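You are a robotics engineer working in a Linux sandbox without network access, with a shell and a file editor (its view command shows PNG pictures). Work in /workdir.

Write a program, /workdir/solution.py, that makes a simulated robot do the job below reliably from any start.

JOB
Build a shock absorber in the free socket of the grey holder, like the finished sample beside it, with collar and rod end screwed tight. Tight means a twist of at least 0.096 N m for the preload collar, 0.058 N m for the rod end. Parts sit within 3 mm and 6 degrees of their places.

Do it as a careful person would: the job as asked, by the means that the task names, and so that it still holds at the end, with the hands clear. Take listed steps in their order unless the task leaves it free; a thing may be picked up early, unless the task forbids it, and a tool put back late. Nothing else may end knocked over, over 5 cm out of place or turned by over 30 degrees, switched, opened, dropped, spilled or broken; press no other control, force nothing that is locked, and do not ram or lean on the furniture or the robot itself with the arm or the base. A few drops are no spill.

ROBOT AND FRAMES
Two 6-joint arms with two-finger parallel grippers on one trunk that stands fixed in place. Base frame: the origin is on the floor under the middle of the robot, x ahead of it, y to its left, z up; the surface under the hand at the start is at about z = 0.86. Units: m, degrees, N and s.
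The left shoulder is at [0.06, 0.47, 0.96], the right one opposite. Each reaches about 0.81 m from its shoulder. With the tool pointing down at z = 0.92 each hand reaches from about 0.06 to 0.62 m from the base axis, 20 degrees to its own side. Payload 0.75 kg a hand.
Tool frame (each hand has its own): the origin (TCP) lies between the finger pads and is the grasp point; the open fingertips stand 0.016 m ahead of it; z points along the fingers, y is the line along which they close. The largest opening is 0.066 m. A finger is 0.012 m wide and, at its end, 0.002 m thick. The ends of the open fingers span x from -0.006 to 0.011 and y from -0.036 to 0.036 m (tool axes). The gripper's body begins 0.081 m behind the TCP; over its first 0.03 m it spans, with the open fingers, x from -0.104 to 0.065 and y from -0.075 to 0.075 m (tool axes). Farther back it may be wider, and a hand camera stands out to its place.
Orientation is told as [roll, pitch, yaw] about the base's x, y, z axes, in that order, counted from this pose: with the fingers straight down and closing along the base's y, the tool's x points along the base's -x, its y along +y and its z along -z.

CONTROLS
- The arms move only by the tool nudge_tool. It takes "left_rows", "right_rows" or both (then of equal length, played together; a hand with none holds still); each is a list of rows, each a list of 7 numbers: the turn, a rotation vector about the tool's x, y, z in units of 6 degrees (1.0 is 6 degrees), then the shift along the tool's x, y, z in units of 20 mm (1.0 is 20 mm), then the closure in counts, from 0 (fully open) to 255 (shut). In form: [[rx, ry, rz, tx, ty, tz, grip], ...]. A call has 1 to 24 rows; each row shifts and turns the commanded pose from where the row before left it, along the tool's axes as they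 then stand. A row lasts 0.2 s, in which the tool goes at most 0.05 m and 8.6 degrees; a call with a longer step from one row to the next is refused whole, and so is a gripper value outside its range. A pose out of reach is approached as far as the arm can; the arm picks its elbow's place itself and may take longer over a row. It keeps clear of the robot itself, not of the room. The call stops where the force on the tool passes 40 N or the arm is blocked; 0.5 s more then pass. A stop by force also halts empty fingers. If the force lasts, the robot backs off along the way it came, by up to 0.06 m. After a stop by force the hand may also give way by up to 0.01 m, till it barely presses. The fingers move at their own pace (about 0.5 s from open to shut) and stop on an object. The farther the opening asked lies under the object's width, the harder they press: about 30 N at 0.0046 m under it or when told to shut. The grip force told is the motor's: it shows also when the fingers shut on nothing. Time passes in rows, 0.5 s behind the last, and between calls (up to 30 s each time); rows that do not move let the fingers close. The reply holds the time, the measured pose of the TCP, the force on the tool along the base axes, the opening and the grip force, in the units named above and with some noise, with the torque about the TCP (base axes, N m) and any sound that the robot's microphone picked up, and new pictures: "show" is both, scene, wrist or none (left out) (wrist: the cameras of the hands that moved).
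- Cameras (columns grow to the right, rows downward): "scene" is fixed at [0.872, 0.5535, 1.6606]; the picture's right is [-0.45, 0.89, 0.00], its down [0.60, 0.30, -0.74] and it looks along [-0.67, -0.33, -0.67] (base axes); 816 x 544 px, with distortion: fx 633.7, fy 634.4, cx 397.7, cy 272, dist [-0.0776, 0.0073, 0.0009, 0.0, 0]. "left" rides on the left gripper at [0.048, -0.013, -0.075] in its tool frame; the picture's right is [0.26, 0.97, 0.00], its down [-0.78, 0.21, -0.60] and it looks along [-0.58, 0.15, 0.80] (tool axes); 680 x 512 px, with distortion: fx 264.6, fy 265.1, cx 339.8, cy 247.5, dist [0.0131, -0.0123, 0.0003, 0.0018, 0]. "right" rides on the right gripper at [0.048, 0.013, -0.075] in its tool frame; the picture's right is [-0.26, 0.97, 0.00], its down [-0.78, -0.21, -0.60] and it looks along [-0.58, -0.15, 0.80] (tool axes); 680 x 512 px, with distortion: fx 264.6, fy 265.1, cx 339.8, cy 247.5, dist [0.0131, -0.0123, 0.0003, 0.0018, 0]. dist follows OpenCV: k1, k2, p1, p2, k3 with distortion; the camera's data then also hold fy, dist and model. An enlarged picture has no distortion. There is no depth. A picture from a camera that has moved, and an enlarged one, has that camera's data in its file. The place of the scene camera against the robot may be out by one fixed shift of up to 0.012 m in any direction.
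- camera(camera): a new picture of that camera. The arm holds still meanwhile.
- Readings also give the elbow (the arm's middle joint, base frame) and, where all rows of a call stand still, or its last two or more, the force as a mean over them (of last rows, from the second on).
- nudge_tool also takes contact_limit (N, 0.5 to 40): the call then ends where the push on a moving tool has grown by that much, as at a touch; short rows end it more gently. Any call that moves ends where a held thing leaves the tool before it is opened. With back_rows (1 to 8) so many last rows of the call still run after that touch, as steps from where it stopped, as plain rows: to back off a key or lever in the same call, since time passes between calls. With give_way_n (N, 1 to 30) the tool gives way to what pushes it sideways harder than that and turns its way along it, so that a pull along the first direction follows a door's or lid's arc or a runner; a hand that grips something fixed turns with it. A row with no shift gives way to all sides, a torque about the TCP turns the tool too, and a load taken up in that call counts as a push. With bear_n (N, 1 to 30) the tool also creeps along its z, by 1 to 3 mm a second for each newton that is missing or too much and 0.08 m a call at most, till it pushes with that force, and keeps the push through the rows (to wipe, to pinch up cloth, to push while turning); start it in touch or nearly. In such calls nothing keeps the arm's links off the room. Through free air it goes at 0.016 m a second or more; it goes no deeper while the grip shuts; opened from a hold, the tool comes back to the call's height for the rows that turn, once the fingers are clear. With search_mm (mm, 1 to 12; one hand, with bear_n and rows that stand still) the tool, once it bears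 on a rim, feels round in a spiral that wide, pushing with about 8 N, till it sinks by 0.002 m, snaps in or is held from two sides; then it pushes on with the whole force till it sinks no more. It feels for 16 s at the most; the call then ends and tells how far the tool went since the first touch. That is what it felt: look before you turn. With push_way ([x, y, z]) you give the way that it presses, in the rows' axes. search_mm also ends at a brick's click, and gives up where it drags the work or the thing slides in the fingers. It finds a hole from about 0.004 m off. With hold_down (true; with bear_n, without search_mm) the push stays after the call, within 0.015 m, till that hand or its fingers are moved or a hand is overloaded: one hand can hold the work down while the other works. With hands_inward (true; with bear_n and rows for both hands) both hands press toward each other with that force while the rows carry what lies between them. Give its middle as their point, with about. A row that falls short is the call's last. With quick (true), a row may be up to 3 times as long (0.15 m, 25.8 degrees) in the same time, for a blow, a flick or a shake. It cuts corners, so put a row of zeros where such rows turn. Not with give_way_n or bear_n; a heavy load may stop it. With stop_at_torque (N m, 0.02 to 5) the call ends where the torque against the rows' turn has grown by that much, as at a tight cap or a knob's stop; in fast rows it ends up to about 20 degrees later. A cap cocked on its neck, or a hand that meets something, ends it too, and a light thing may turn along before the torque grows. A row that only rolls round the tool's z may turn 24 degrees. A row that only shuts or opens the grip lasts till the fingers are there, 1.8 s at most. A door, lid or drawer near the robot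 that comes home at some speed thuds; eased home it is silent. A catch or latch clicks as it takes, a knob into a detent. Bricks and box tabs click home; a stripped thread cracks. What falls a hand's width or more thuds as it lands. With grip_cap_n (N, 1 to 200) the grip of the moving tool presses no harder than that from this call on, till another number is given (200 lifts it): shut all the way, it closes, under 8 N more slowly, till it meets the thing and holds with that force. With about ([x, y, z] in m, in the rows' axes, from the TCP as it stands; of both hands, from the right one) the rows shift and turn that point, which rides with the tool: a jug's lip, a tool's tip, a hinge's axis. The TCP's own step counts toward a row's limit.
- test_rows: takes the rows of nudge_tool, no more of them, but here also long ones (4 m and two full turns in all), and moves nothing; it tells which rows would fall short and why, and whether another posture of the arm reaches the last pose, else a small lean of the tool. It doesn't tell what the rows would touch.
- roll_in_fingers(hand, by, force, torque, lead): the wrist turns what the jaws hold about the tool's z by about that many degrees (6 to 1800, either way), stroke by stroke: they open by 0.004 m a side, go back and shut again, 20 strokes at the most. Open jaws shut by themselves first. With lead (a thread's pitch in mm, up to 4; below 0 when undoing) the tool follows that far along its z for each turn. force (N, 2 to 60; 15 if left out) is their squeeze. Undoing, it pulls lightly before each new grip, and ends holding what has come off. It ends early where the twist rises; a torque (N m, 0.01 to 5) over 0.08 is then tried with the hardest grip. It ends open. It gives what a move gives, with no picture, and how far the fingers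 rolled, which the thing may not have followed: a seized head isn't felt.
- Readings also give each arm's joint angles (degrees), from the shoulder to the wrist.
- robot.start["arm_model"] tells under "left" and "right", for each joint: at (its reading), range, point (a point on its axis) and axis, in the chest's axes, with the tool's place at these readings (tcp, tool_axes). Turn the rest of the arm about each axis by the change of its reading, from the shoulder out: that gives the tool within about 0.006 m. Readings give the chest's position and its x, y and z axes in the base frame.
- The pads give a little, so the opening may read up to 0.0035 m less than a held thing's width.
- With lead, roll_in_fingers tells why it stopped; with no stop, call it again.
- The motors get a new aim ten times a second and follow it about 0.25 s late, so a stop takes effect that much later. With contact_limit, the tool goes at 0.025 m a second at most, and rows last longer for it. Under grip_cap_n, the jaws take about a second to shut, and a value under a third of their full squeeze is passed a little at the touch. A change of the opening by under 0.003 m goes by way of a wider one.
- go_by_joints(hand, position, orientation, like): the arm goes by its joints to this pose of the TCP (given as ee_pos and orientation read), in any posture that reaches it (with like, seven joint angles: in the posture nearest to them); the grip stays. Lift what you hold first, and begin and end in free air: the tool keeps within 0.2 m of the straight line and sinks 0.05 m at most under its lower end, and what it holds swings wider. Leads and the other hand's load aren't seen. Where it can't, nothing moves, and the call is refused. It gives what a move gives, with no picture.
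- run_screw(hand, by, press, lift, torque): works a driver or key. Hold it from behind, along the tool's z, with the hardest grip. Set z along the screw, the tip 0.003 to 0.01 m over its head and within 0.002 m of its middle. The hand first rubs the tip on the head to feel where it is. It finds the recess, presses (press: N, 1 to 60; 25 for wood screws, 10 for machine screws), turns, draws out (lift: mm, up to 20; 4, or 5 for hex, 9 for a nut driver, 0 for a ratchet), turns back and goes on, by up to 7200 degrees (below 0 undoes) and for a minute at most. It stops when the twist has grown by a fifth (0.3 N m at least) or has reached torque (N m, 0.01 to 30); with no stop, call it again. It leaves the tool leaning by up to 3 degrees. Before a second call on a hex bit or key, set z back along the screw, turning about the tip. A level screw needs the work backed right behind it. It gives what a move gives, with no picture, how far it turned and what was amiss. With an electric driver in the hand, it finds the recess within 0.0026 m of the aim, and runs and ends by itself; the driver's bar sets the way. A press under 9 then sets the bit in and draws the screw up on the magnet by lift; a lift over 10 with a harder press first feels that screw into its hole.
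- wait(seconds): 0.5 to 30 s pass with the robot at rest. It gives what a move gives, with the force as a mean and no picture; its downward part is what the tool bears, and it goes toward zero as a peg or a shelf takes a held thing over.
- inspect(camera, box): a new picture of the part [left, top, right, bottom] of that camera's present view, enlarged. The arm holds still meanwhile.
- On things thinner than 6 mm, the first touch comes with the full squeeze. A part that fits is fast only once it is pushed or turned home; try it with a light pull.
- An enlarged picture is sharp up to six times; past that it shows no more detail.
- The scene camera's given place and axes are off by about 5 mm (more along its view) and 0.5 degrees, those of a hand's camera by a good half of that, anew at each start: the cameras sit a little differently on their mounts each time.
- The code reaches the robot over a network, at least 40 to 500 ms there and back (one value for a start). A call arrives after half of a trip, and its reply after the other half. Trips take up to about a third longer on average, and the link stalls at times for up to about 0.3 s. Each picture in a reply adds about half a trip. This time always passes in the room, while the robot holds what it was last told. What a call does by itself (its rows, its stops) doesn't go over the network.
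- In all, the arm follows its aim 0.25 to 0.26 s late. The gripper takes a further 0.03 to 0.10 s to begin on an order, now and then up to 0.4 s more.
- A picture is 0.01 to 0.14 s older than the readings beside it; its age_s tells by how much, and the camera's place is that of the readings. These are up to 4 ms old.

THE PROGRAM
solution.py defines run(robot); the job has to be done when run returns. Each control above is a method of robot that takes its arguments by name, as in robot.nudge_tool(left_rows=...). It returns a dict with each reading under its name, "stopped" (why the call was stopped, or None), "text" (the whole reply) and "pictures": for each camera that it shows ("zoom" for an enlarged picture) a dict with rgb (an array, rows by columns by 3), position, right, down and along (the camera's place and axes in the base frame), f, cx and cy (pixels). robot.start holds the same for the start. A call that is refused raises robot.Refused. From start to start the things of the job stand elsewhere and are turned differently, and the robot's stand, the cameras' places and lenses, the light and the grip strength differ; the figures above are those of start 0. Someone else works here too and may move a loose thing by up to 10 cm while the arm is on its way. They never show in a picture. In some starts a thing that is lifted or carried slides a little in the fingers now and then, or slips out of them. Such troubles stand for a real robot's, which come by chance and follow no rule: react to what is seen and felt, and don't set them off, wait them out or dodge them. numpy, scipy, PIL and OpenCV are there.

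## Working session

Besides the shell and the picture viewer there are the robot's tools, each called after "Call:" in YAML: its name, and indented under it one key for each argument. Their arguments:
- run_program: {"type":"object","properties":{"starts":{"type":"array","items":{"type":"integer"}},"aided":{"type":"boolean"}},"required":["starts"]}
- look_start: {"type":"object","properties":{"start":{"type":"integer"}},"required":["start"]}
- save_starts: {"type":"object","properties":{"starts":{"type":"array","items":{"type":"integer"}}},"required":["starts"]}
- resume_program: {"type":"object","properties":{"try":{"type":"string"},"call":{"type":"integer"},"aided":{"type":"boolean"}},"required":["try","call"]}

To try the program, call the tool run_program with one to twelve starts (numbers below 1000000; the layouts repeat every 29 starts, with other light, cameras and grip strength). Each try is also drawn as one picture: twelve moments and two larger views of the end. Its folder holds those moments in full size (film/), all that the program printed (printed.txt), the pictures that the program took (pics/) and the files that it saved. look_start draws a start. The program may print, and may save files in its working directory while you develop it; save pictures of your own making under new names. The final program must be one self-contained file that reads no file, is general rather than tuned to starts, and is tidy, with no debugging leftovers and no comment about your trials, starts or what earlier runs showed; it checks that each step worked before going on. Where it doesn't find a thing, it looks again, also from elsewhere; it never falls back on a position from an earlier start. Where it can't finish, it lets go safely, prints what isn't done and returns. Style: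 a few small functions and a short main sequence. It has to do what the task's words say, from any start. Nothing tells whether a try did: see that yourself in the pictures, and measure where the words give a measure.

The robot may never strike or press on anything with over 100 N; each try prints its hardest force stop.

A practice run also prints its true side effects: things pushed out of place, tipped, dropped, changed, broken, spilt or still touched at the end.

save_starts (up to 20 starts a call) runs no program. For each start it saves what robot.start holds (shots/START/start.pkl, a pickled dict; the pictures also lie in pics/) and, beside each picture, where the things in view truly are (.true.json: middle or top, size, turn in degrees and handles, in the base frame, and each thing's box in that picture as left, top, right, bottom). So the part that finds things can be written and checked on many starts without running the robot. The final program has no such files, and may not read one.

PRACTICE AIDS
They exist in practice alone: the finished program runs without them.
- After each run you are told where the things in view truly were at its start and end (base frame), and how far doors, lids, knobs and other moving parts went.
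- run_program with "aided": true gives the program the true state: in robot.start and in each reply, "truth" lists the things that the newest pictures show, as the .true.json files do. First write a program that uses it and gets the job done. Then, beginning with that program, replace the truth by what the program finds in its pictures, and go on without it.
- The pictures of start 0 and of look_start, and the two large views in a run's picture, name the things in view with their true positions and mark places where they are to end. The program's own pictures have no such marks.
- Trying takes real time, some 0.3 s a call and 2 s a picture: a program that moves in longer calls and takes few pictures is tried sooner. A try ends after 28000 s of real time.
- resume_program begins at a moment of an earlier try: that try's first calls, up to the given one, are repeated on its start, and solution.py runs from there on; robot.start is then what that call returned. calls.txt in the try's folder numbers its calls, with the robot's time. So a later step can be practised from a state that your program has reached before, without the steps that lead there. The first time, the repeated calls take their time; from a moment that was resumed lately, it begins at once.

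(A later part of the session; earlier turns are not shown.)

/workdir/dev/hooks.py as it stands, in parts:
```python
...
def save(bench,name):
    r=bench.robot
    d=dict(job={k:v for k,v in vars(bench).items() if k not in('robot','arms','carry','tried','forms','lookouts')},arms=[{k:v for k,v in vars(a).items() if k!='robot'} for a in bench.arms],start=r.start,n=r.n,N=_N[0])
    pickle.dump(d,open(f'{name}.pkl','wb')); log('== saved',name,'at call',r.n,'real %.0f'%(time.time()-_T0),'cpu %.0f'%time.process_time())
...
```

Call:
run_program:
  starts: [237,234,238,239,240,241,242,243,244,245,246,247]

```text
start 237: the program ran to its end; ended at 931 s after 707 calls; force stops 0; side effects: none; picture: runs/050_start237/film.png
truly, at the start (base frame, m): shock body middle [0.375, 0.108, 0.925], turned -90.0 degrees; bump stop middle [0.424, 0.252, 0.866], turned 79.0 degrees; shock spring middle [0.441, 0.108, 0.892], turned 96.0 degrees; spring cup middle [0.298, 0.171, 0.867], turned 9.0 degrees; preload collar middle [0.329, 0.001, 0.865], turned 16.0 degrees; rod end middle [0.46, -0.177, 0.873], turned -145.0 degrees; finished shock absorber middle [0.425, -0.052, 0.936], turned -90.0 degrees; car lead middle [0.45, 0.702, 0.937]; body clip middle [0.308, 0.554, 0.964], turned -43.0 degrees; left rear wheel middle [0.295, 0.601, 0.91], turned to -0.0 degrees (shut 0.0, open 360.0); car power switch middle [0.409, 0.694, 0.897], slid to 0.0 (shut 0.0, open 0.006); car lead middle [0.46, 0.703, 0.936]; body clip middle [0.305, 0.55, 0.947], turned -43.0 degrees; pinion case lid middle [0.332, 0.88, 0.884], turned to -0.0 degrees (shut 0.0, open 115.0); car plug middle [0.494, 0.714, 0.955], turned 98.0 degrees; left front wheel middle [0.465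, 0.794, 0.91], turned to -0.0 degrees (shut 0.0, open 360.0)
truly, at the end (base frame, m): shock body middle [0.425, 0.02, 0.927], turned -93.0 degrees; bump stop middle [0.425, 0.02, 0.952], turned 46.0 degrees; shock spring middle [0.424, 0.02, 0.935], turned 84.0 degrees; spring cup middle [0.425, 0.02, 0.971], turned 17.0 degrees; preload collar middle [0.425, 0.02, 0.898], turned 26.0 degrees; rod end middle [0.425, 0.02, 0.991], turned 51.0 degrees; body clip middle [0.308, 0.554, 0.964], turned -43.0 degrees; body clip middle [0.362, 0.507, 0.958], turned -43.0 degrees; body clip middle [0.358, 0.505, 0.946], turned -43.0 degrees; body clip middle [0.305, 0.55, 0.947], turned -43.0 degrees; right rear wheel middle [0.405, 0.5, 0.91], turned to -0.0 degrees (shut 0.0, open 360.0); motor spindle middle [0.42, 0.486, 0.91], turned to 0.1 degrees (shut 0.0, open 360.0); left rear wheel middle [0.295, 0.601, 0.91], turned to -0.0 degrees (shut 0.0, open 360.0); run-in motor switch middle [0.49, 0.418, 0.935], slid to 0.0 (shut 0.0, open 0.008); speed dial middle [0.51, 0.399, 0.938], turned to 0.0 degrees (shut 0.0, open 180.0); run-in motor middle [0.477, 0.436, 0.897], turned -43.0 degrees
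truly, parts that move: left rear wheel turns from 0 (shut) to 360 (open) degrees: -0 at the start, -0 to -0 on the way, -0 at the end; car power switch slides from 0 (shut) to 6 (open) mm: 0 at the start, 0 to 0 on the way, 0 at the end; pinion case lid turns from 0 (shut) to 115 (open) degrees: -0 at the start, -0 to -0 on the way, -0 at the end; left front wheel turns from 0 (shut) to 360 (open) degrees: -0 at the start, -0 to -0 on the way, -0 at the end; right rear wheel turns from 0 (shut) to 360 (open) degrees: -0 at the start, -0 to -0 on the way, -0 at the end; motor spindle turns from 0 (shut) to 360 (open) degrees: 0.1 at the start, 0.1 to 0.1 on the way, 0.1 at the end; run-in motor switch slides from 0 (shut) to 8 (open) mm: 0 at the start, 0 to 0 on the way, 0 at the end; speed dial turns from 0 (shut) to 180 (open) degrees: 0 at the start, 0 to 0 on the way, 0 at the end
A try at the preload collar was broken off: the preload collar is not where it was seen.
The preload collar is tight: the fingers felt a twist of 0.214 N m.
The rod end is tight: the fingers felt a twist of 0.159 N m.
The shock absorber is built.

start 234: the program ran to its end; ended at 1071 s after 763 calls; force stops 0; side effects: none; picture: runs/050_start234/film.png
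truly, at the start (base frame, m): shock body middle [0.425, 0.158, 0.925], turned -90.0 degrees; bump stop middle [0.41, 0.092, 0.866], turned 112.0 degrees; shock spring middle [0.481, -0.128, 0.892], turned 171.0 degrees; spring cup middle [0.373, 0.238, 0.867], turned -94.0 degrees; preload collar middle [0.366, -0.058, 0.865], turned 80.0 degrees; rod end middle [0.504, -0.08, 0.873], turned 16.0 degrees; finished shock absorber middle [0.475, -0.002, 0.936], turned -90.0 degrees; oil bottle cap middle [0.568, -0.018, 0.954], turned -65.0 degrees; pinion gear middle [0.547, 0.039, 0.865], turned -40.0 degrees; shock oil bottle middle [0.568, -0.018, 0.909], turned -65.0 degrees; pinion gear middle [0.563, 0.078, 0.865], turned -90.0 degrees; oil bottle cap middle [0.585, -0.082, 0.954], turned -112.0 degrees; shock stand middle [0.58, 0.21, 0.877], turned -90.0 degrees; pinion gear middle [0.586, 0.028, 0.865], turned 10.0 degrees; shock oil bottle middle [0.585, -0.082, 0.909], turned -112.0 degrees; shock absorber middle [0.568, 0.313, 0.867], turned 0.0 degrees
truly, at the end (base frame, m): shock body middle [0.475, 0.07, 0.927], turned -92.0 degrees; bump stop middle [0.475, 0.07, 0.952], turned 59.0 degrees; shock spring middle [0.474, 0.07, 0.935], turned -160.0 degrees; spring cup middle [0.475, 0.07, 0.971], turned -95.0 degrees; preload collar middle [0.475, 0.07, 0.898], turned 103.0 degrees; rod end middle [0.475, 0.07, 0.991], turned -114.0 degrees; body clip middle [0.358, 0.604, 0.964], turned -43.0 degrees; body clip middle [0.355, 0.6, 0.947], turned -43.0 degrees; right rear wheel middle [0.455, 0.549, 0.91], turned to -0.0 degrees (shut 0.0, open 360.0); left rear wheel middle [0.345, 0.651, 0.91], turned to -0.0 degrees (shut 0.0, open 360.0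); run-in motor switch middle [0.54, 0.468, 0.935], slid to 0.0 (shut 0.0, open 0.008); run-in motor middle [0.527, 0.486, 0.897], turned -43.0 degrees; battery lead middle [0.544, 0.604, 0.918]; car battery middle [0.483, 0.672, 0.902], turned -43.0 degrees; shock absorber middle [0.568, 0.313, 0.867], turned 0.0 degrees
truly, parts that move: right rear wheel turns from 0 (shut) to 360 (open) degrees: -0 at the start, -0 to -0 on the way, -0 at the end; left rear wheel turns from 0 (shut) to 360 (open) degrees: -0 at the start, -0 to -0 on the way, -0 at the end; run-in motor switch slides from 0 (shut) to 8 (open) mm: 0 at the start, 0 to 0 on the way, 0 at the end; speed dial turns from 0 (shut) to 180 (open) degrees: 0 at the start, 0 to 0 on the way, 0 at the end
The preload collar is tight: the fingers felt a twist of 0.196 N m.
The rod end is tight: the fingers felt a twist of 0.098 N m.
The shock absorber is built.

start 238: the program ran to its end; ended at 1008 s after 740 calls; force stops 0; side effects: none; picture: runs/050_start238/film.png
truly, at the start (base frame, m): shock body middle [0.375, 0.108, 0.925], turned -90.0 degrees; bump stop middle [0.383, -0.179, 0.866], turned 176.0 degrees; shock spring middle [0.45, 0.116, 0.892], turned -90.0 degrees; spring cup middle [0.25, 0.172, 0.867], turned -119.0 degrees; preload collar middle [0.322, -0.025, 0.865], turned -17.0 degrees; rod end middle [0.376, -0.12, 0.873], turned -174.0 degrees; body clip middle [0.308, 0.554, 0.964], turned -43.0 degrees; body clip middle [0.305, 0.55, 0.947], turned -43.0 degrees; finished shock absorber middle [0.425, -0.052, 0.936], turned -90.0 degrees; left rear wheel middle [0.295, 0.601, 0.91], turned to -0.0 degrees (shut 0.0, open 360.0); car lead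 middle [0.45, 0.702, 0.937]; car power switch middle [0.409, 0.694, 0.897], slid to 0.0 (shut 0.0, open 0.006); spur gear middle [0.411, 0.562, 0.925], turned to -0.0 degrees (shut 0.0, open 360.0); oil bottle cap middle [0.518, -0.068, 0.954], turned -65.0 degrees; car lead middle [0.46, 0.703, 0.936]; car battery middle [0.433, 0.622, 0.902], turned -43.0 degrees
truly, at the end (base frame, m): shock body middle [0.425, 0.02, 0.927], turned -92.0 degrees; bump stop middle [0.425, 0.02, 0.952], turned 167.0 degrees; shock spring middle [0.425, 0.02, 0.935], turned -105.0 degrees; spring cup middle [0.425, 0.02, 0.971], turned -116.0 degrees; preload collar middle [0.425, 0.02, 0.898], turned -19.0 degrees; rod end middle [0.425, 0.02, 0.991], turned 29.0 degrees; body clip middle [0.308, 0.554, 0.964], turned -43.0 degrees; body clip middle [0.305, 0.55, 0.947], turned -43.0 degrees; right rear wheel middle [0.405, 0.5, 0.91], turned to -0.0 degrees (shut 0.0, open 360.0); motor spindle middle [0.42, 0.486, 0.91], turned to 0.1 degrees (shut 0.0, open 360.0); left rear wheel middle [0.295, 0.601, 0.91], turned to -0.0 degrees (shut 0.0, open 360.0); spur gear middle [0.411, 0.562, 0.925], turned to -0.0 degrees (shut 0.0, open 360.0); run-in motor switch middle [0.49, 0.418, 0.935], slid to 0.0 (shut 0.0, open 0.008); speed dial middle [0.51, 0.399, 0.938], turned to 0.0 degrees (shut 0.0, open 180.0); run-in motor middle [0.477, 0.436, 0.897], turned -43.0 degrees; battery lead middle [0.494, 0.554, 0.918]
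truly, parts that move: left rear wheel turns from 0 (shut) to 360 (open) degrees: -0 at the start, -0 to -0 on the way, -0 at the end; car power switch slides from 0 (shut) to 6 (open) mm: 0 at the start, 0 to 0 on the way, 0 at the end; spur gear turns from 0 (shut) to 360 (open) degrees: -0 at the start, -0 to -0 on the way, -0 at the end; right rear wheel turns from 0 (shut) to 360 (open) degrees: -0 at the start, -0 to -0 on the way, -0 at the end; motor spindle turns from 0 (shut) to 360 (open) degrees: 0.1 at the start, 0.1 to 0.1 on the way, 0.1 at the end; run-in motor switch slides from 0 (shut) to 8 (open) mm: 0 at the start, 0 to 0 on the way, 0 at the end; speed dial turns from 0 (shut) to 180 (open) degrees: 0 at the start, 0 to 0 on the way, 0 at the end
A try at the shock body was broken off: the shock body slips in the fingers.
The preload collar is tight: the fingers felt a twist of 0.251 N m.
The rod end is tight: the fingers felt a twist of 0.207 N m.
The shock absorber is built.

start 239: the program ran to its end; ended at 1230 s after 836 calls; force stops 0; side effects: none; picture: runs/050_start239/film.png
truly, at the start (base frame, m): shock body middle [0.375, 0.108, 0.925], turned -90.0 degrees; bump stop middle [0.351, 0.17, 0.866], turned 179.0 degrees; shock spring middle [0.303, -0.035, 0.892], turned -10.0 degrees; spring cup middle [0.463, 0.091, 0.867], turned 179.0 degrees; preload collar middle [0.294, -0.119, 0.865], turned -35.0 degrees; rod end middle [0.356, -0.058, 0.873], turned 137.0 degrees; finished shock absorber middle [0.425, -0.052, 0.936], turned -90.0 degrees; oil bottle cap middle [0.518, -0.068, 0.954], turned -65.0 degrees; oil bottle cap middle [0.535, -0.132, 0.954], turned -112.0 degrees; shock oil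 bottle middle [0.518, -0.068, 0.909], turned -65.0 degrees; shock oil bottle middle [0.535, -0.132, 0.909], turned -112.0 degrees; pinion gear middle [0.497, -0.011, 0.865], turned -40.0 degrees; felt dauber middle [0.502, -0.253, 0.895], turned -90.0 degrees; shock stand middle [0.53, 0.16, 0.877], turned -90.0 degrees; pinion gear middle [0.513, 0.028, 0.865], turned -90.0 degrees; pinion gear middle [0.536, -0.022, 0.865], turned 10.0 degrees
truly, at the end (base frame, m): shock body middle [0.425, 0.02, 0.927], turned -91.0 degrees; bump stop middle [0.425, 0.02, 0.952], turned -178.0 degrees; shock spring middle [0.425, 0.02, 0.935], turned 1.0 degrees; spring cup middle [0.425, 0.02, 0.971], turned 159.0 degrees; preload collar middle [0.425, 0.02, 0.898], turned -76.0 degrees; rod end middle [0.425, 0.02, 0.991], turned -72.0 degrees; body clip middle [0.308, 0.554, 0.964], turned -43.0 degrees; body clip middle [0.363, 0.507, 0.958], turned -43.0 degrees; body clip middle [0.358, 0.505, 0.946], turned -43.0 degrees; body clip middle [0.305, 0.55, 0.947], turned -43.0 degrees; right rear wheel middle [0.405, 0.499, 0.91], turned to -0.0 degrees (shut 0.0, open 360.0); left rear wheel middle [0.295, 0.601, 0.91], turned to -0.0 degrees (shut 0.0, open 360.0); run-in motor middle [0.477, 0.436, 0.897], turned -43.0 degrees; battery lead middle [0.494, 0.554, 0.918]; car battery middle [0.433, 0.622, 0.902], turned -43.0 degrees; battery connector middle [0.546, 0.553, 0.924], turned -74.0 degrees
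truly, parts that move: right rear wheel turns from 0 (shut) to 360 (open) degrees: -0 at the start, -0 to -0 on the way, -0 at the end; left rear wheel turns from 0 (shut) to 360 (open) degrees: -0 at the start, -0 to -0 on the way, -0 at the end; run-in motor switch slides from 0 (shut) to 8 (open) mm: 0 at the start, 0 to 0 on the way, 0 at the end; speed dial turns from 0 (shut) to 180 (open) degrees: 0 at the start, 0 to 0 on the way, 0 at the end
The preload collar is tight: the fingers felt a twist of 0.225 N m.
A try at the bump stop was broken off: the bump stop is not where it was seen.
The rod end is tight: the fingers felt a twist of 0.121 N m.
The shock absorber is built.

start 240: the program ran to its end; ended at 867 s after 637 calls; force stops 0; side effects: none; picture: runs/050_start240/film.png
truly, at the start (base frame, m): shock body middle [0.375, 0.108, 0.925], turned -90.0 degrees; bump stop middle [0.328, -0.062, 0.866], turned 51.0 degrees; shock spring middle [0.365, 0.178, 0.892], turned 76.0 degrees; spring cup middle [0.451, 0.13, 0.867], turned 34.0 degrees; preload collar middle [0.261, -0.003, 0.865], turned 89.0 degrees; rod end middle [0.364, -0.156, 0.873], turned -132.0 degrees; finished shock absorber middle [0.425, -0.052, 0.936], turned -90.0 degrees; oil bottle cap middle [0.518, -0.068, 0.954], turned -65.0 degrees; speed dial middle [0.51, 0.399, 0.938], turned to 0.0 degrees (shut 0.0, open 180.0); shock absorber middle [0.518, 0.263, 0.867], turned 0.0 degrees; body clip middle [0.363, 0.507, 0.958], turned -43.0 degrees; shock stand middle [0.53, 0.16, 0.877], turned -90.0 degrees; body clip middle [0.358, 0.505, 0.946], turned -43.0 degrees; shock oil bottle middle [0.518, -0.068, 0.909], turned -65.0 degrees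; oil bottle cap middle [0.535, -0.132, 0.954], turned -112.0 degrees; pinion gear middle [0.497, -0.011, 0.865], turned -40.0 degrees
truly, at the end (base frame, m): shock body middle [0.425, 0.02, 0.927], turned -92.0 degrees; bump stop middle [0.425, 0.019, 0.952], turned 63.0 degrees; shock spring middle [0.424, 0.02, 0.935], turned 67.0 degrees; spring cup middle [0.425, 0.02, 0.971], turned -16.0 degrees; preload collar middle [0.425, 0.02, 0.898], turned 92.0 degrees; rod end middle [0.425, 0.02, 0.991], turned 72.0 degrees; body clip middle [0.308, 0.554, 0.964], turned -43.0 degrees; body clip middle [0.363, 0.507, 0.958], turned -43.0 degrees; body clip middle [0.358, 0.505, 0.946], turned -43.0 degrees; body clip middle [0.305, 0.55, 0.947], turned -43.0 degrees; right rear wheel middle [0.405, 0.499, 0.91], turned to -0.0 degrees (shut 0.0, open 360.0); motor spindle middle [0.42, 0.486, 0.91], turned to 0.1 degrees (shut 0.0, open 360.0); left rear wheel middle [0.295, 0.601, 0.91], turned to -0.0 degrees (shut 0.0, open 360.0); spur gear middle [0.411, 0.562, 0.925], turned to -0.0 degrees (shut 0.0, open 360.0); speed dial middle [0.51, 0.399, 0.938], turned to 0.0 degrees (shut 0.0, open 180.0); run-in motor middle [0.477, 0.436, 0.897], turned -43.0 degrees
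truly, parts that move: speed dial turns from 0 (shut) to 180 (open) degrees: 0 at the start, 0 to 0 on the way, 0 at the end; right rear wheel turns from 0 (shut) to 360 (open) degrees: -0 at the start, -0 to -0 on the way, -0 at the end; motor spindle turns from 0 (shut) to 360 (open) degrees: 0.1 at the start, 0.1 to 0.1 on the way, 0.1 at the end; left rear wheel turns from 0 (shut) to 360 (open) degrees: -0 at the start, -0 to -0 on the way, -0 at the end; spur gear turns from 0 (shut) to 360 (open) degrees: -0 at the start, -0 to -0 on the way, -0 at the end; run-in motor switch slides from 0 (shut) to 8 (open) mm: 0 at the start, 0 to 0 on the way, 0 at the end
The preload collar is tight: the fingers felt a twist of 0.315 N m.
The rod end is tight: the fingers felt a twist of 0.138 N m.
The shock absorber is built.

start 241: the program ran to its end; ended at 973 s after 671 calls; force stops 0; side effects: none; picture: runs/050_start241/film.png
truly, at the start (base frame, m): shock body middle [0.375, 0.058, 0.925], turned -90.0 degrees; bump stop middle [0.349, -0.055, 0.866], turned -53.0 degrees; shock spring middle [0.453, 0.073, 0.892], turned 53.0 degrees; spring cup middle [0.404, 0.146, 0.867], turned 174.0 degrees; preload collar middle [0.308, -0.008, 0.865], turned -47.0 degrees; rod end middle [0.399, -0.165, 0.873], turned 160.0 degrees; finished shock absorber middle [0.425, -0.102, 0.936], turned -90.0 degrees; oil bottle cap middle [0.518, -0.118, 0.954], turned -65.0 degrees; shock oil bottle middle [0.518, -0.118, 0.909], turned -65.0 degrees; oil bottle cap middle [0.535, -0.182, 0.954], turned -112.0 degrees; pinion gear middle [0.497, -0.061, 0.865], turned -40.0 degrees; pinion gear middle [0.513, -0.022, 0.865], turned -90.0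 degrees; shock oil bottle middle [0.535, -0.182, 0.909], turned -112.0 degrees; pinion gear middle [0.536, -0.072, 0.865], turned 10.0 degrees; shock stand middle [0.53, 0.11, 0.877], turned -90.0 degrees; shock absorber middle [0.518, 0.213, 0.867], turned 0.0 degrees
truly, at the end (base frame, m): shock body middle [0.425, -0.03, 0.927], turned -92.0 degrees; bump stop middle [0.424, -0.03, 0.952], turned -63.0 degrees; shock spring middle [0.425, -0.03, 0.935], turned 38.0 degrees; spring cup middle [0.425, -0.03, 0.971], turned 161.0 degrees; preload collar middle [0.425, -0.03, 0.898], turned -49.0 degrees; rod end middle [0.425, -0.03, 0.991], turned -52.0 degrees; body clip middle [0.308, 0.504, 0.964], turned -43.0 degrees; body clip middle [0.305, 0.5, 0.947], turned -43.0 degrees; body clip middle [0.363, 0.457, 0.958], turned -43.0 degrees; body clip middle [0.358, 0.455, 0.946], turned -43.0 degrees; left rear wheel middle [0.295, 0.551, 0.91], turned to -0.0 degrees (shut 0.0, open 360.0); right rear wheel middle [0.405, 0.449, 0.91], turned to -0.0 degrees (shut 0.0, open 360.0); run-in motor switch middle [0.49, 0.368, 0.935], slid to 0.0 (shut 0.0, open 0.008); speed dial middle [0.51, 0.349, 0.938], turned to 0.0 degrees (shut 0.0, open 180.0); run-in motor middle [0.477, 0.386, 0.897], turned -43.0 degrees; car battery middle [0.433, 0.572, 0.902], turned -43.0 degrees
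truly, parts that move: left rear wheel turns from 0 (shut) to 360 (open) degrees: -0 at the start, -0 to -0 on the way, -0 at the end; right rear wheel turns from 0 (shut) to 360 (open) degrees: -0 at the start, -0 to -0 on the way, -0 at the end; run-in motor switch slides from 0 (shut) to 8 (open) mm: 0 at the start, 0 to 0 on the way, 0 at the end; speed dial turns from 0 (shut) to 180 (open) degrees: 0 at the start, 0 to 0 on the way, 0 at the end; motor spindle turns from 0 (shut) to 360 (open) degrees: 0.1 at the start, 0.1 to 0.1 on the way, 0.1 at the end
The preload collar is tight: the fingers felt a twist of 0.235 N m.
The rod end is tight: the fingers felt a twist of 0.142 N m.
The shock absorber is built.

start 242: the program ran to its end; ended at 1098 s after 759 calls; force stops 0; side effects: none; picture: runs/050_start242/film.png
truly, at the start (base frame, m): shock body middle [0.425, 0.008, 0.925], turned -90.0 degrees; bump stop middle [0.398, -0.043, 0.866], turned 148.0 degrees; shock spring middle [0.484, -0.325, 0.892], turned -117.0 degrees; spring cup middle [0.366, 0.104, 0.867], turned 155.0 degrees; preload collar middle [0.382, -0.105, 0.865], turned 26.0 degrees; rod end middle [0.474, -0.252, 0.873], turned 45.0 degrees; finished shock absorber middle [0.475, -0.152, 0.936], turned -90.0 degrees; oil bottle cap middle [0.568, -0.168, 0.954], turned -65.0 degrees; oil bottle cap middle [0.585, -0.232, 0.954], turned -112.0 degrees; shock oil bottle middle [0.568, -0.168, 0.909], turned -65.0 degrees; shock oil bottle middle [0.585, -0.232, 0.909], turned -112.0 degrees; felt dauber middle [0.552, -0.353, 0.895], turned -90.0 degrees; pinion gear middle [0.547, -0.111, 0.865], turned -40.0 degrees; tin of tyre dressing middle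 [0.57, -0.4, 0.864], turned -90.0 degrees; block of solder cups middle [0.618, -0.292, 0.872], turned -76.0 degrees; pinion gear middle [0.586, -0.122, 0.865], turned 10.0 degrees
truly, at the end (base frame, m): shock body middle [0.475, -0.08, 0.927], turned -93.0 degrees; bump stop middle [0.475, -0.08, 0.952], turned 122.0 degrees; shock spring middle [0.475, -0.08, 0.935], turned -162.0 degrees; spring cup middle [0.475, -0.08, 0.971], turned 87.0 degrees; preload collar middle [0.475, -0.08, 0.898], turned -46.0 degrees; rod end middle [0.475, -0.08, 0.991], turned -132.0 degrees; body clip middle [0.358, 0.454, 0.964], turned -43.0 degrees; body clip middle [0.355, 0.45, 0.947], turned -43.0 degrees; left rear wheel middle [0.345, 0.501, 0.91], turned to -0.0 degrees (shut 0.0, open 360.0); car battery middle [0.483, 0.522, 0.902], turned -43.0 degrees; battery lead middle [0.544, 0.454, 0.918]; battery lead middle [0.553, 0.466, 0.916]; run-in motor middle [0.527, 0.336, 0.897], turned -43.0 degrees; model car middle [0.5, 0.563, 0.95], turned -43.0 degrees; felt dauber middle [0.552, -0.353, 0.895], turned -90.0 degrees; finished shock absorber middle [0.475, -0.152, 0.936], turned -90.0 degrees
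truly, parts that move: left rear wheel turns from 0 (shut) to 360 (open) degrees: -0 at the start, -0 to -0 on the way, -0 at the end; right rear wheel turns from 0 (shut) to 360 (open) degrees: -0 at the start, -0 to -0 on the way, -0 at the end; motor spindle turns from 0 (shut) to 360 (open) degrees: 0.1 at the start, 0.1 to 0.1 on the way, 0.1 at the end; run-in motor switch slides from 0 (shut) to 8 (open) mm: 0 at the start, 0 to 0 on the way, 0 at the end; spur gear turns from 0 (shut) to 360 (open) degrees: -0 at the start, -0 to -0 on the way, -0 at the end
The preload collar is tight: the fingers felt a twist of 0.233 N m.
The rod end is tight: the fingers felt a twist of 0.157 N m.
The shock absorber is built.

start 243: the program ran to its end; ended at 1056 s after 715 calls; force stops 0; side effects: none; picture: runs/050_start243/film.png
truly, at the start (base frame, m): shock body middle [0.425, 0.058, 0.925], turned -90.0 degrees; bump stop middle [0.388, 0.005, 0.866], turned 59.0 degrees; shock spring middle [0.405, -0.062, 0.892], turned -91.0 degrees; spring cup middle [0.488, 0.093, 0.867], turned -112.0 degrees; preload collar middle [0.304, -0.134, 0.865], turned -9.0 degrees; rod end middle [0.364, -0.031, 0.873], turned 175.0 degrees; finished shock absorber middle [0.475, -0.102, 0.936], turned -90.0 degrees; oil bottle cap middle [0.568, -0.118, 0.954], turned -65.0 degrees; oil bottle cap middle [0.585, -0.182, 0.954], turned -112.0 degrees; shock oil bottle middle [0.568, -0.118, 0.909], turned -65.0 degrees; shock oil bottle middle [0.585, -0.182, 0.909], turned -112.0 degrees; felt dauber middle [0.552, -0.303, 0.895], turned -90.0 degrees; pinion gear middle [0.547, -0.061, 0.865], turned -40.0 degrees; pinion gear middle [0.563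, -0.022, 0.865], turned -90.0 degrees; shock stand middle [0.58, 0.11, 0.877], turned -90.0 degrees; shock absorber middle [0.568, 0.213, 0.867], turned 0.0 degrees
truly, at the end (base frame, m): shock body middle [0.475, -0.03, 0.927], turned -90.0 degrees; bump stop middle [0.475, -0.03, 0.952], turned 60.0 degrees; shock spring middle [0.476, -0.03, 0.935], turned -91.0 degrees; spring cup middle [0.475, -0.03, 0.971], turned -90.0 degrees; preload collar middle [0.475, -0.03, 0.898], turned 14.0 degrees; rod end middle [0.475, -0.03, 0.991], turned 11.0 degrees; body clip middle [0.358, 0.504, 0.964], turned -43.0 degrees; body clip middle [0.355, 0.5, 0.947], turned -43.0 degrees; body clip middle [0.408, 0.455, 0.946], turned -43.0 degrees; left rear wheel middle [0.345, 0.551, 0.91], turned to -0.0 degrees (shut 0.0, open 360.0); right rear wheel middle [0.455, 0.45, 0.91], turned to -0.0 degrees (shut 0.0, open 360.0); motor spindle middle [0.47, 0.436, 0.91], turned to 0.1 degrees (shut 0.0, open 360.0); run-in motor switch middle [0.54, 0.368, 0.935], slid to 0.0 (shut 0.0, open 0.008); car battery middle [0.483, 0.572, 0.902], turned -43.0 degrees; run-in motor middle [0.527, 0.386, 0.897], turned -43.0 degrees; speed dial middle [0.56, 0.349, 0.938], turned to 0.0 degrees (shut 0.0, open 180.0)
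truly, parts that move: left rear wheel turns from 0 (shut) to 360 (open) degrees: -0 at the start, -0 to -0 on the way, -0 at the end; right rear wheel turns from 0 (shut) to 360 (open) degrees: -0 at the start, -0 to -0 on the way, -0 at the end; motor spindle turns from 0 (shut) to 360 (open) degrees: 0.1 at the start, 0.1 to 0.1 on the way, 0.1 at the end; run-in motor switch slides from 0 (shut) to 8 (open) mm: 0 at the start, 0 to 0 on the way, 0 at the end; speed dial turns from 0 (shut) to 180 (open) degrees: 0 at the start, 0 to 0 on the way, 0 at the end
The preload collar is tight: the fingers felt a twist of 0.228 N m.
The rod end is tight: the fingers felt a twist of 0.117 N m.
The shock absorber is built.

start 244: the program ran to its end; ended at 1066 s after 794 calls; force stops 0; side effects: none; picture: runs/050_start244/film.png
truly, at the start (base frame, m): shock body middle [0.375, 0.158, 0.925], turned -90.0 degrees; bump stop middle [0.331, -0.129, 0.866], turned 18.0 degrees; shock spring middle [0.291, 0.166, 0.892], turned 146.0 degrees; spring cup middle [0.342, 0.277, 0.867], turned -74.0 degrees; preload collar middle [0.447, -0.088, 0.865], turned -52.0 degrees; rod end middle [0.312, -0.022, 0.873], turned 105.0 degrees; finished shock absorber middle [0.425, -0.002, 0.936], turned -90.0 degrees; oil bottle cap middle [0.518, -0.018, 0.954], turned -65.0 degrees; oil bottle cap middle [0.535, -0.082, 0.954], turned -112.0 degrees; speed dial middle [0.51, 0.449, 0.938], turned to 0.0 degrees (shut 0.0, open 180.0); shock absorber middle [0.518, 0.313, 0.867], turned 0.0 degrees; shock oil bottle middle [0.518, -0.018, 0.909], turned -65.0 degrees; shock stand middle [0.53, 0.21, 0.877], turned -90.0 degrees; shock oil bottle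 middle [0.535, -0.082, 0.909], turned -112.0 degrees; felt dauber middle [0.502, -0.203, 0.895], turned -90.0 degrees; body clip middle [0.363, 0.557, 0.958], turned -43.0 degrees
truly, at the end (base frame, m): shock body middle [0.425, 0.07, 0.927], turned -92.0 degrees; bump stop middle [0.425, 0.07, 0.952], turned 31.0 degrees; shock spring middle [0.425, 0.07, 0.935], turned 143.0 degrees; spring cup middle [0.425, 0.07, 0.971], turned -86.0 degrees; preload collar middle [0.425, 0.07, 0.898], turned -56.0 degrees; rod end middle [0.425, 0.07, 0.991], turned -53.0 degrees; body clip middle [0.363, 0.557, 0.958], turned -43.0 degrees; body clip middle [0.358, 0.555, 0.946], turned -43.0 degrees; body clip middle [0.308, 0.604, 0.964], turned -43.0 degrees; body clip middle [0.305, 0.6, 0.947], turned -43.0 degrees; right rear wheel middle [0.405, 0.549, 0.91], turned to -0.0 degrees (shut 0.0, open 360.0); motor spindle middle [0.42, 0.536, 0.91], turned to 0.1 degrees (shut 0.0, open 360.0); left rear wheel middle [0.295, 0.651, 0.91], turned to -0.0 degrees (shut 0.0, open 360.0); spur gear middle [0.411, 0.612, 0.925], turned to -0.0 degrees (shut 0.0, open 360.0); speed dial middle [0.51, 0.449, 0.938], turned to 0.0 degrees (shut 0.0, open 180.0); run-in motor middle [0.477, 0.486, 0.897], turned -43.0 degrees
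truly, parts that move: speed dial turns from 0 (shut) to 180 (open) degrees: 0 at the start, 0 to 0 on the way, 0 at the end; right rear wheel turns from 0 (shut) to 360 (open) degrees: -0 at the start, -0 to -0 on the way, -0 at the end; motor spindle turns from 0 (shut) to 360 (open) degrees: 0.1 at the start, 0.1 to 0.1 on the way, 0.1 at the end; spur gear turns from 0 (shut) to 360 (open) degrees: -0 at the start, -0 to -0 on the way, -0 at the end; left rear wheel turns from 0 (shut) to 360 (open) degrees: -0 at the start, -0 to -0 on the way, -0 at the end
The preload collar is tight: the fingers felt a twist of 0.251 N m.
The rod end is tight: the fingers felt a twist of 0.192 N m.
The shock absorber is built.

start 245: the program ran to its end; ended at 991 s after 735 calls; force stops 0; side effects: none; picture: runs/050_start245/film.png
truly, at the start (base frame, m): shock body middle [0.425, 0.008, 0.925], turned -90.0 degrees; bump stop middle [0.389, -0.046, 0.866], turned -94.0 degrees; shock spring middle [0.352, 0.016, 0.892], turned 119.0 degrees; spring cup middle [0.339, -0.123, 0.867], turned 48.0 degrees; preload collar middle [0.311, -0.18, 0.865], turned -154.0 degrees; rod end middle [0.441, -0.219, 0.873], turned 26.0 degrees; finished shock absorber middle [0.475, -0.152, 0.936], turned -90.0 degrees; oil bottle cap middle [0.568, -0.168, 0.954], turned -65.0 degrees; oil bottle cap middle [0.585, -0.232, 0.954], turned -112.0 degrees; shock oil bottle middle [0.568, -0.168, 0.909], turned -65.0 degrees; pinion gear middle [0.547, -0.111, 0.865], turned -40.0 degrees; shock oil bottle middle [0.585, -0.232, 0.909], turned -112.0 degrees; pinion gear middle [0.563, -0.072, 0.865], turned -90.0 degrees; felt dauber middle [0.552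, -0.353, 0.895], turned -90.0 degrees; pinion gear middle [0.586, -0.122, 0.865], turned 10.0 degrees; shock stand middle [0.58, 0.06, 0.877], turned -90.0 degrees
truly, at the end (base frame, m): shock body middle [0.475, -0.08, 0.927], turned -92.0 degrees; bump stop middle [0.475, -0.08, 0.952], turned -22.0 degrees; shock spring middle [0.475, -0.081, 0.935], turned 56.0 degrees; spring cup middle [0.475, -0.08, 0.971], turned -27.0 degrees; preload collar middle [0.475, -0.08, 0.898], turned 151.0 degrees; rod end middle [0.475, -0.08, 0.991], turned -118.0 degrees; body clip middle [0.358, 0.454, 0.964], turned -43.0 degrees; body clip middle [0.355, 0.45, 0.947], turned -43.0 degrees; left rear wheel middle [0.345, 0.501, 0.91], turned to -0.0 degrees (shut 0.0, open 360.0); right rear wheel middle [0.455, 0.4, 0.91], turned to -0.0 degrees (shut 0.0, open 360.0); motor spindle middle [0.47, 0.386, 0.91], turned to 0.1 degrees (shut 0.0, open 360.0); car battery middle [0.483, 0.522, 0.902], turned -43.0 degrees; run-in motor switch middle [0.54, 0.318, 0.935], slid to 0.0 (shut 0.0, open 0.008); battery lead middle [0.544, 0.454, 0.918]; battery lead middle [0.553, 0.466, 0.916]; run-in motor middle [0.527, 0.336, 0.897], turned -43.0 degrees
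truly, parts that move: left rear wheel turns from 0 (shut) to 360 (open) degrees: -0 at the start, -0 to -0 on the way, -0 at the end; right rear wheel turns from 0 (shut) to 360 (open) degrees: -0 at the start, -0 to -0 on the way, -0 at the end; motor spindle turns from 0 (shut) to 360 (open) degrees: 0.1 at the start, 0.1 to 0.1 on the way, 0.1 at the end; run-in motor switch slides from 0 (shut) to 8 (open) mm: 0 at the start, 0 to 0 on the way, 0 at the end; speed dial turns from 0 (shut) to 180 (open) degrees: 0 at the start, 0 to 0 on the way, 0 at the end
The preload collar is tight: the fingers felt a twist of 0.196 N m.
A try at the bump stop was broken off: the bump stop is not where it was seen.
The rod end is tight: the fingers felt a twist of 0.189 N m.
The shock absorber is built.

start 246: the program ran to its end; ended at 973 s after 698 calls; force stops 0; side effects: none; picture: runs/050_start246/film.png
truly, at the start (base frame, m): shock body middle [0.375, 0.058, 0.925], turned -90.0 degrees; bump stop middle [0.312, -0.152, 0.866], turned 77.0 degrees; shock spring middle [0.297, 0.078, 0.892], turned -75.0 degrees; spring cup middle [0.468, 0.143, 0.867], turned -26.0 degrees; preload collar middle [0.267, -0.123, 0.865], turned 22.0 degrees; rod end middle [0.27, -0.205, 0.873], turned 18.0 degrees; finished shock absorber middle [0.425, -0.102, 0.936], turned -90.0 degrees; oil bottle cap middle [0.518, -0.118, 0.954], turned -65.0 degrees; oil bottle cap middle [0.535, -0.182, 0.954], turned -112.0 degrees; shock oil bottle middle [0.518, -0.118, 0.909], turned -65.0 degrees; shock oil bottle middle [0.535, -0.182, 0.909], turned -112.0 degrees; pinion gear middle [0.497, -0.061, 0.865], turned -40.0 degrees; felt dauber middle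 [0.502, -0.303, 0.895], turned -90.0 degrees; pinion gear middle [0.536, -0.072, 0.865], turned 10.0 degrees; pinion gear middle [0.513, -0.022, 0.865], turned -90.0 degrees; block of solder cups middle [0.568, -0.242, 0.872], turned -76.0 degrees
truly, at the end (base frame, m): shock body middle [0.425, -0.03, 0.927], turned -93.0 degrees; bump stop middle [0.425, -0.03, 0.952], turned 90.0 degrees; shock spring middle [0.426, -0.03, 0.935], turned -70.0 degrees; spring cup middle [0.425, -0.03, 0.971], turned -80.0 degrees; preload collar middle [0.425, -0.03, 0.898], turned 31.0 degrees; rod end middle [0.425, -0.03, 0.991], turned -144.0 degrees; body clip middle [0.308, 0.504, 0.964], turned -43.0 degrees; body clip middle [0.305, 0.5, 0.947], turned -43.0 degrees; left rear wheel middle [0.295, 0.551, 0.91], turned to -0.0 degrees (shut 0.0, open 360.0); right rear wheel middle [0.405, 0.449, 0.91], turned to -0.0 degrees (shut 0.0, open 360.0); spur gear middle [0.411, 0.512, 0.925], turned to -0.0 degrees (shut 0.0, open 360.0); motor spindle middle [0.42, 0.436, 0.91], turned to 0.1 degrees (shut 0.0, open 360.0); run-in motor switch middle [0.49, 0.368, 0.935], slid to 0.0 (shut 0.0, open 0.008); speed dial middle [0.51, 0.349, 0.938], turned to 0.0 degrees (shut 0.0, open 180.0); run-in motor middle [0.477, 0.386, 0.897], turned -43.0 degrees; car battery middle [0.433, 0.572, 0.902], turned -43.0 degrees
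truly, parts that move: left rear wheel turns from 0 (shut) to 360 (open) degrees: -0 at the start, -0 to -0 on the way, -0 at the end; right rear wheel turns from 0 (shut) to 360 (open) degrees: -0 at the start, -0 to -0 on the way, -0 at the end; spur gear turns from 0 (shut) to 360 (open) degrees: -0 at the start, -0 to -0 on the way, -0 at the end; speed dial turns from 0 (shut) to 180 (open) degrees: 0 at the start, 0 to 0 on the way, 0 at the end; motor spindle turns from 0 (shut) to 360 (open) degrees: 0.1 at the start, 0.1 to 0.1 on the way, 0.1 at the end; run-in motor switch slides from 0 (shut) to 8 (open) mm: 0 at the start, 0 to 0 on the way, 0 at the end
The preload collar is tight: the fingers felt a twist of 0.231 N m.
The rod end is tight: the fingers felt a twist of 0.170 N m.
The shock absorber is built.

start 247: the program ran to its end; ended at 1035 s after 706 calls; force stops 0; side effects: none; picture: runs/050_start247/film.png
truly, at the start (base frame, m): shock body middle [0.375, 0.008, 0.925], turned -90.0 degrees; bump stop middle [0.341, -0.122, 0.866], turned 59.0 degrees; shock spring middle [0.327, 0.099, 0.892], turned -37.0 degrees; spring cup middle [0.333, -0.169, 0.867], turned 79.0 degrees; preload collar middle [0.388, -0.224, 0.865], turned 97.0 degrees; rod end middle [0.412, -0.357, 0.873], turned 150.0 degrees; finished shock absorber middle [0.425, -0.152, 0.936], turned -90.0 degrees; oil bottle cap middle [0.518, -0.168, 0.954], turned -65.0 degrees; oil bottle cap middle [0.535, -0.232, 0.954], turned -112.0 degrees; shock stand middle [0.53, 0.06, 0.877], turned -90.0 degrees; shock oil bottle middle [0.518, -0.168, 0.909], turned -65.0 degrees; shock absorber middle [0.518, 0.163, 0.867], turned 0.0 degrees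; shock oil bottle middle [0.535, -0.232, 0.909], turned -112.0 degrees; pinion gear middle [0.513, -0.072, 0.865], turned -90.0 degrees; pinion gear middle [0.497, -0.111, 0.865], turned -40.0 degrees; shock absorber middle [0.557, 0.163, 0.867], turned 12.0 degrees
truly, at the end (base frame, m): shock body middle [0.425, -0.08, 0.927], turned -92.0 degrees; bump stop middle [0.425, -0.08, 0.952], turned 74.0 degrees; shock spring middle [0.425, -0.08, 0.935], turned -121.0 degrees; spring cup middle [0.425, -0.08, 0.971], turned 81.0 degrees; preload collar middle [0.425, -0.08, 0.898], turned 58.0 degrees; rod end middle [0.425, -0.08, 0.991], turned 2.0 degrees; body clip middle [0.308, 0.454, 0.964], turned -43.0 degrees; body clip middle [0.305, 0.45, 0.947], turned -43.0 degrees; body clip middle [0.362, 0.407, 0.958], turned -43.0 degrees; body clip middle [0.358, 0.405, 0.946], turned -43.0 degrees; left rear wheel middle [0.295, 0.501, 0.91], turned to -0.0 degrees (shut 0.0, open 360.0); spur gear middle [0.411, 0.462, 0.925], turned to -0.0 degrees (shut 0.0, open 360.0); right rear wheel middle [0.405, 0.4, 0.91], turned to -0.0 degrees (shut 0.0, open 360.0); car battery middle [0.433, 0.522, 0.902], turned -43.0 degrees; car lead middle [0.45, 0.602, 0.937]; car lead middle [0.46, 0.603, 0.936]
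truly, parts that move: left rear wheel turns from 0 (shut) to 360 (open) degrees: -0 at the start, -0 to -0 on the way, -0 at the end; spur gear turns from 0 (shut) to 360 (open) degrees: -0 at the start, -0 to -0 on the way, -0 at the end; right rear wheel turns from 0 (shut) to 360 (open) degrees: -0 at the start, -0 to -0 on the way, -0 at the end; run-in motor switch slides from 0 (shut) to 8 (open) mm: 0 at the start, 0 to 0 on the way, 0 at the end; motor spindle turns from 0 (shut) to 360 (open) degrees: 0.1 at the start, 0.1 to 0.1 on the way, 0.1 at the end
The preload collar is tight: the fingers felt a twist of 0.165 N m.
The rod end is tight: the fingers felt a twist of 0.145 N m.
The shock absorber is built.
```

```bash
cd /workdir; md5sum solution.py dev/final_049.py; grep -n "open(\|pickle\|truth\|import " solution.py; grep -n -i "start [0-9]\|trial\|earlier run\|debug" solution.py; sed -n 1,30p solution.py; ls runs/050_start238/film | tr '\n' ' '; python3 - <<'E'
import glob,os,json
from PIL import Image, ImageDraw
W,H=340,256
im=Image.new('RGB',(W*4,H*3))
for i,s in enumerate([237,234,*range(238,248)]):
    fs=sorted((int(os.path.basename(f).split('_')[0]),f) for f in glob.glob(f'runs/050_start{s}/pics/*_zoom.png'))
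    t=Image.open(fs[-2][1]).convert('RGB').resize((W,H)); ImageDraw.Draw(t).text((4,4),str(s),fill=(255,0,0)); im.paste(t,(W*(i%4),H*(i//4)))
im.save('/tmp/m.png')
E
```

```text
e0fd3818ff5d0f24f7a6baa3255b789e  solution.py
e0fd3818ff5d0f24f7a6baa3255b789e  dev/final_049.py
6:from collections import namedtuple
7:from functools import lru_cache
8:from itertools import cycle, islice, product
10:import cv2
11:import numpy as np
12:from numpy.linalg import inv, norm
13:from scipy.optimize import least_squares
14:from scipy.spatial import ConvexHull
15:from scipy.spatial.transform import Rotation
"""Builds a shock absorber in the free socket of the holder.

Lengths are in mm and angles in degrees. The work frame has its origin on the bench under the free
socket, z up, and the sample on its -y side.
"""
from collections import namedtuple
from functools import lru_cache
from itertools import cycle, islice, product

import cv2
import numpy as np
from numpy.linalg import inv, norm
from scipy.optimize import least_squares
from scipy.spatial import ConvexHull
from scipy.spatial.transform import Rotation


class Trouble(Exception):
    """A step did not work."""


# ---------------------------------------------------------------- poses and shapes

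UP = np.array([0, 0, 1.0])


def pose(shift=(0, 0, 0), turn=(0, 0, 0)):
    T = np.eye(4)
    T[:3, :3], T[:3, 3] = cv2.Rodrigues(np.radians(np.asarray(turn, float)))[0], shift
    return T
00_0s.png 01_39s.png 02_76s.png 03_126s.png 04_175s.png 05_243s.png 06_342s.png 07_473s.png 08_614s.png 09_756s.png 10_883s.png 11_1008s.png 
```

View /tmp/m.png

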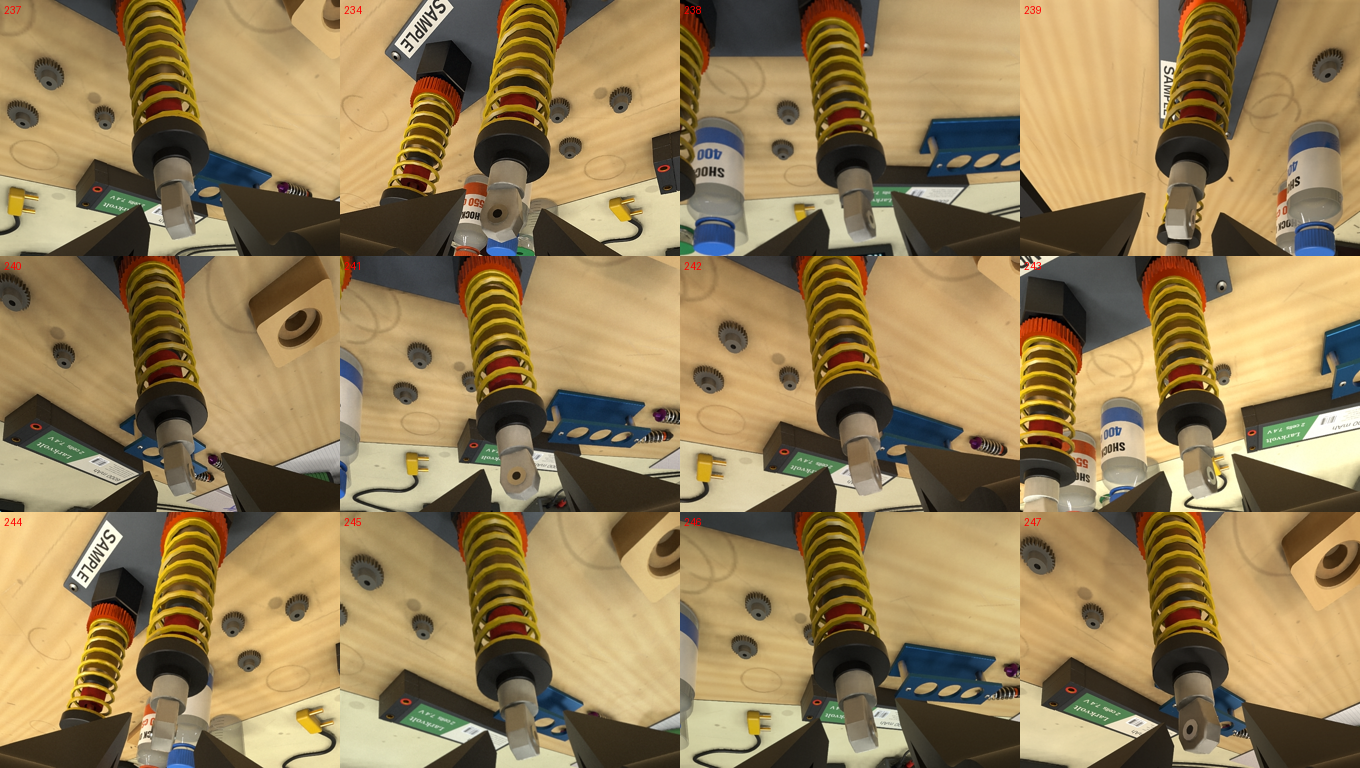

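View /workdir/runs/050_start238/film.png

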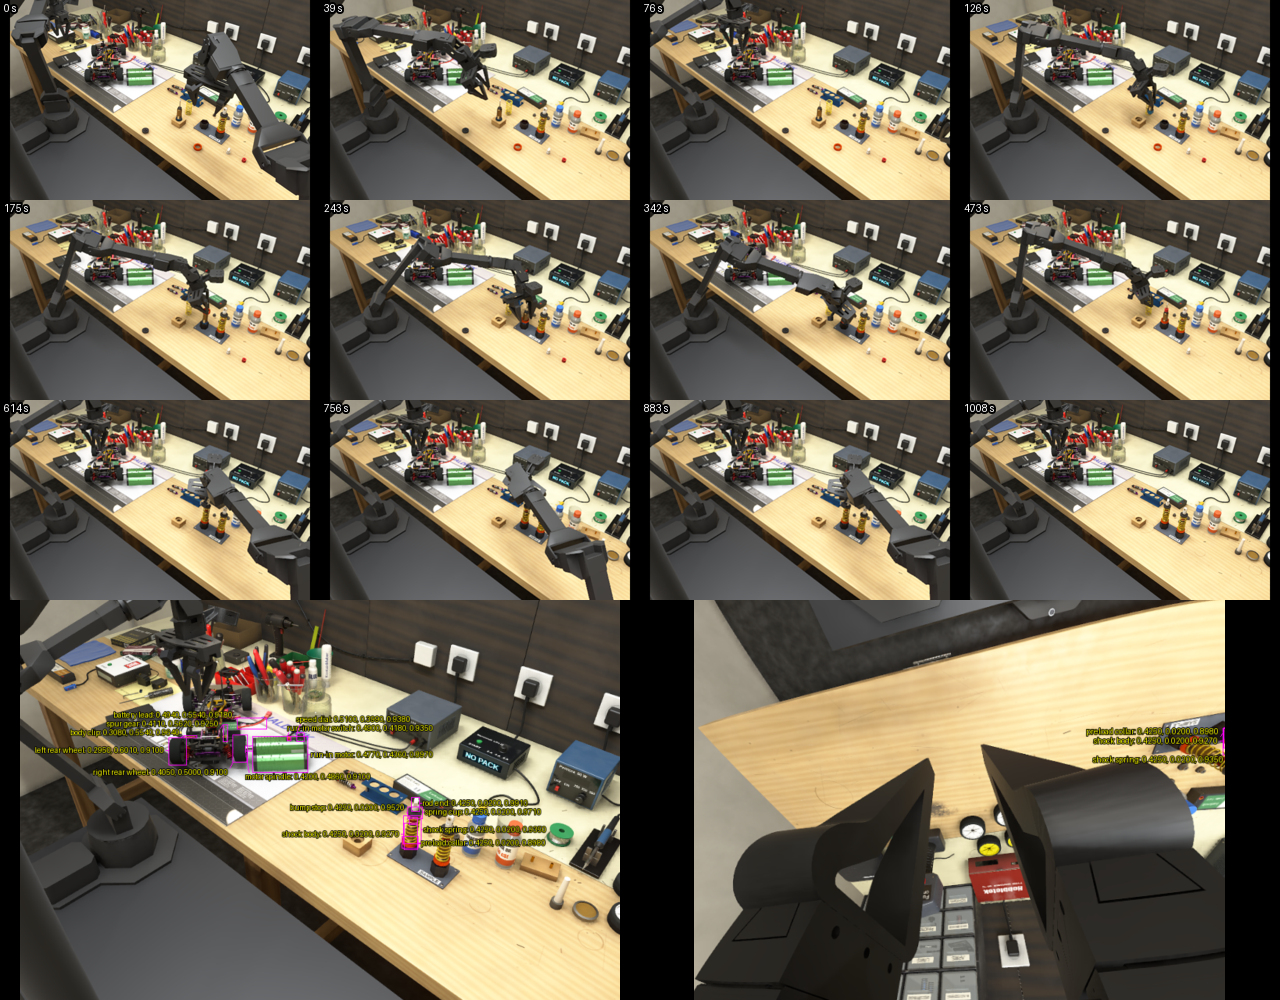

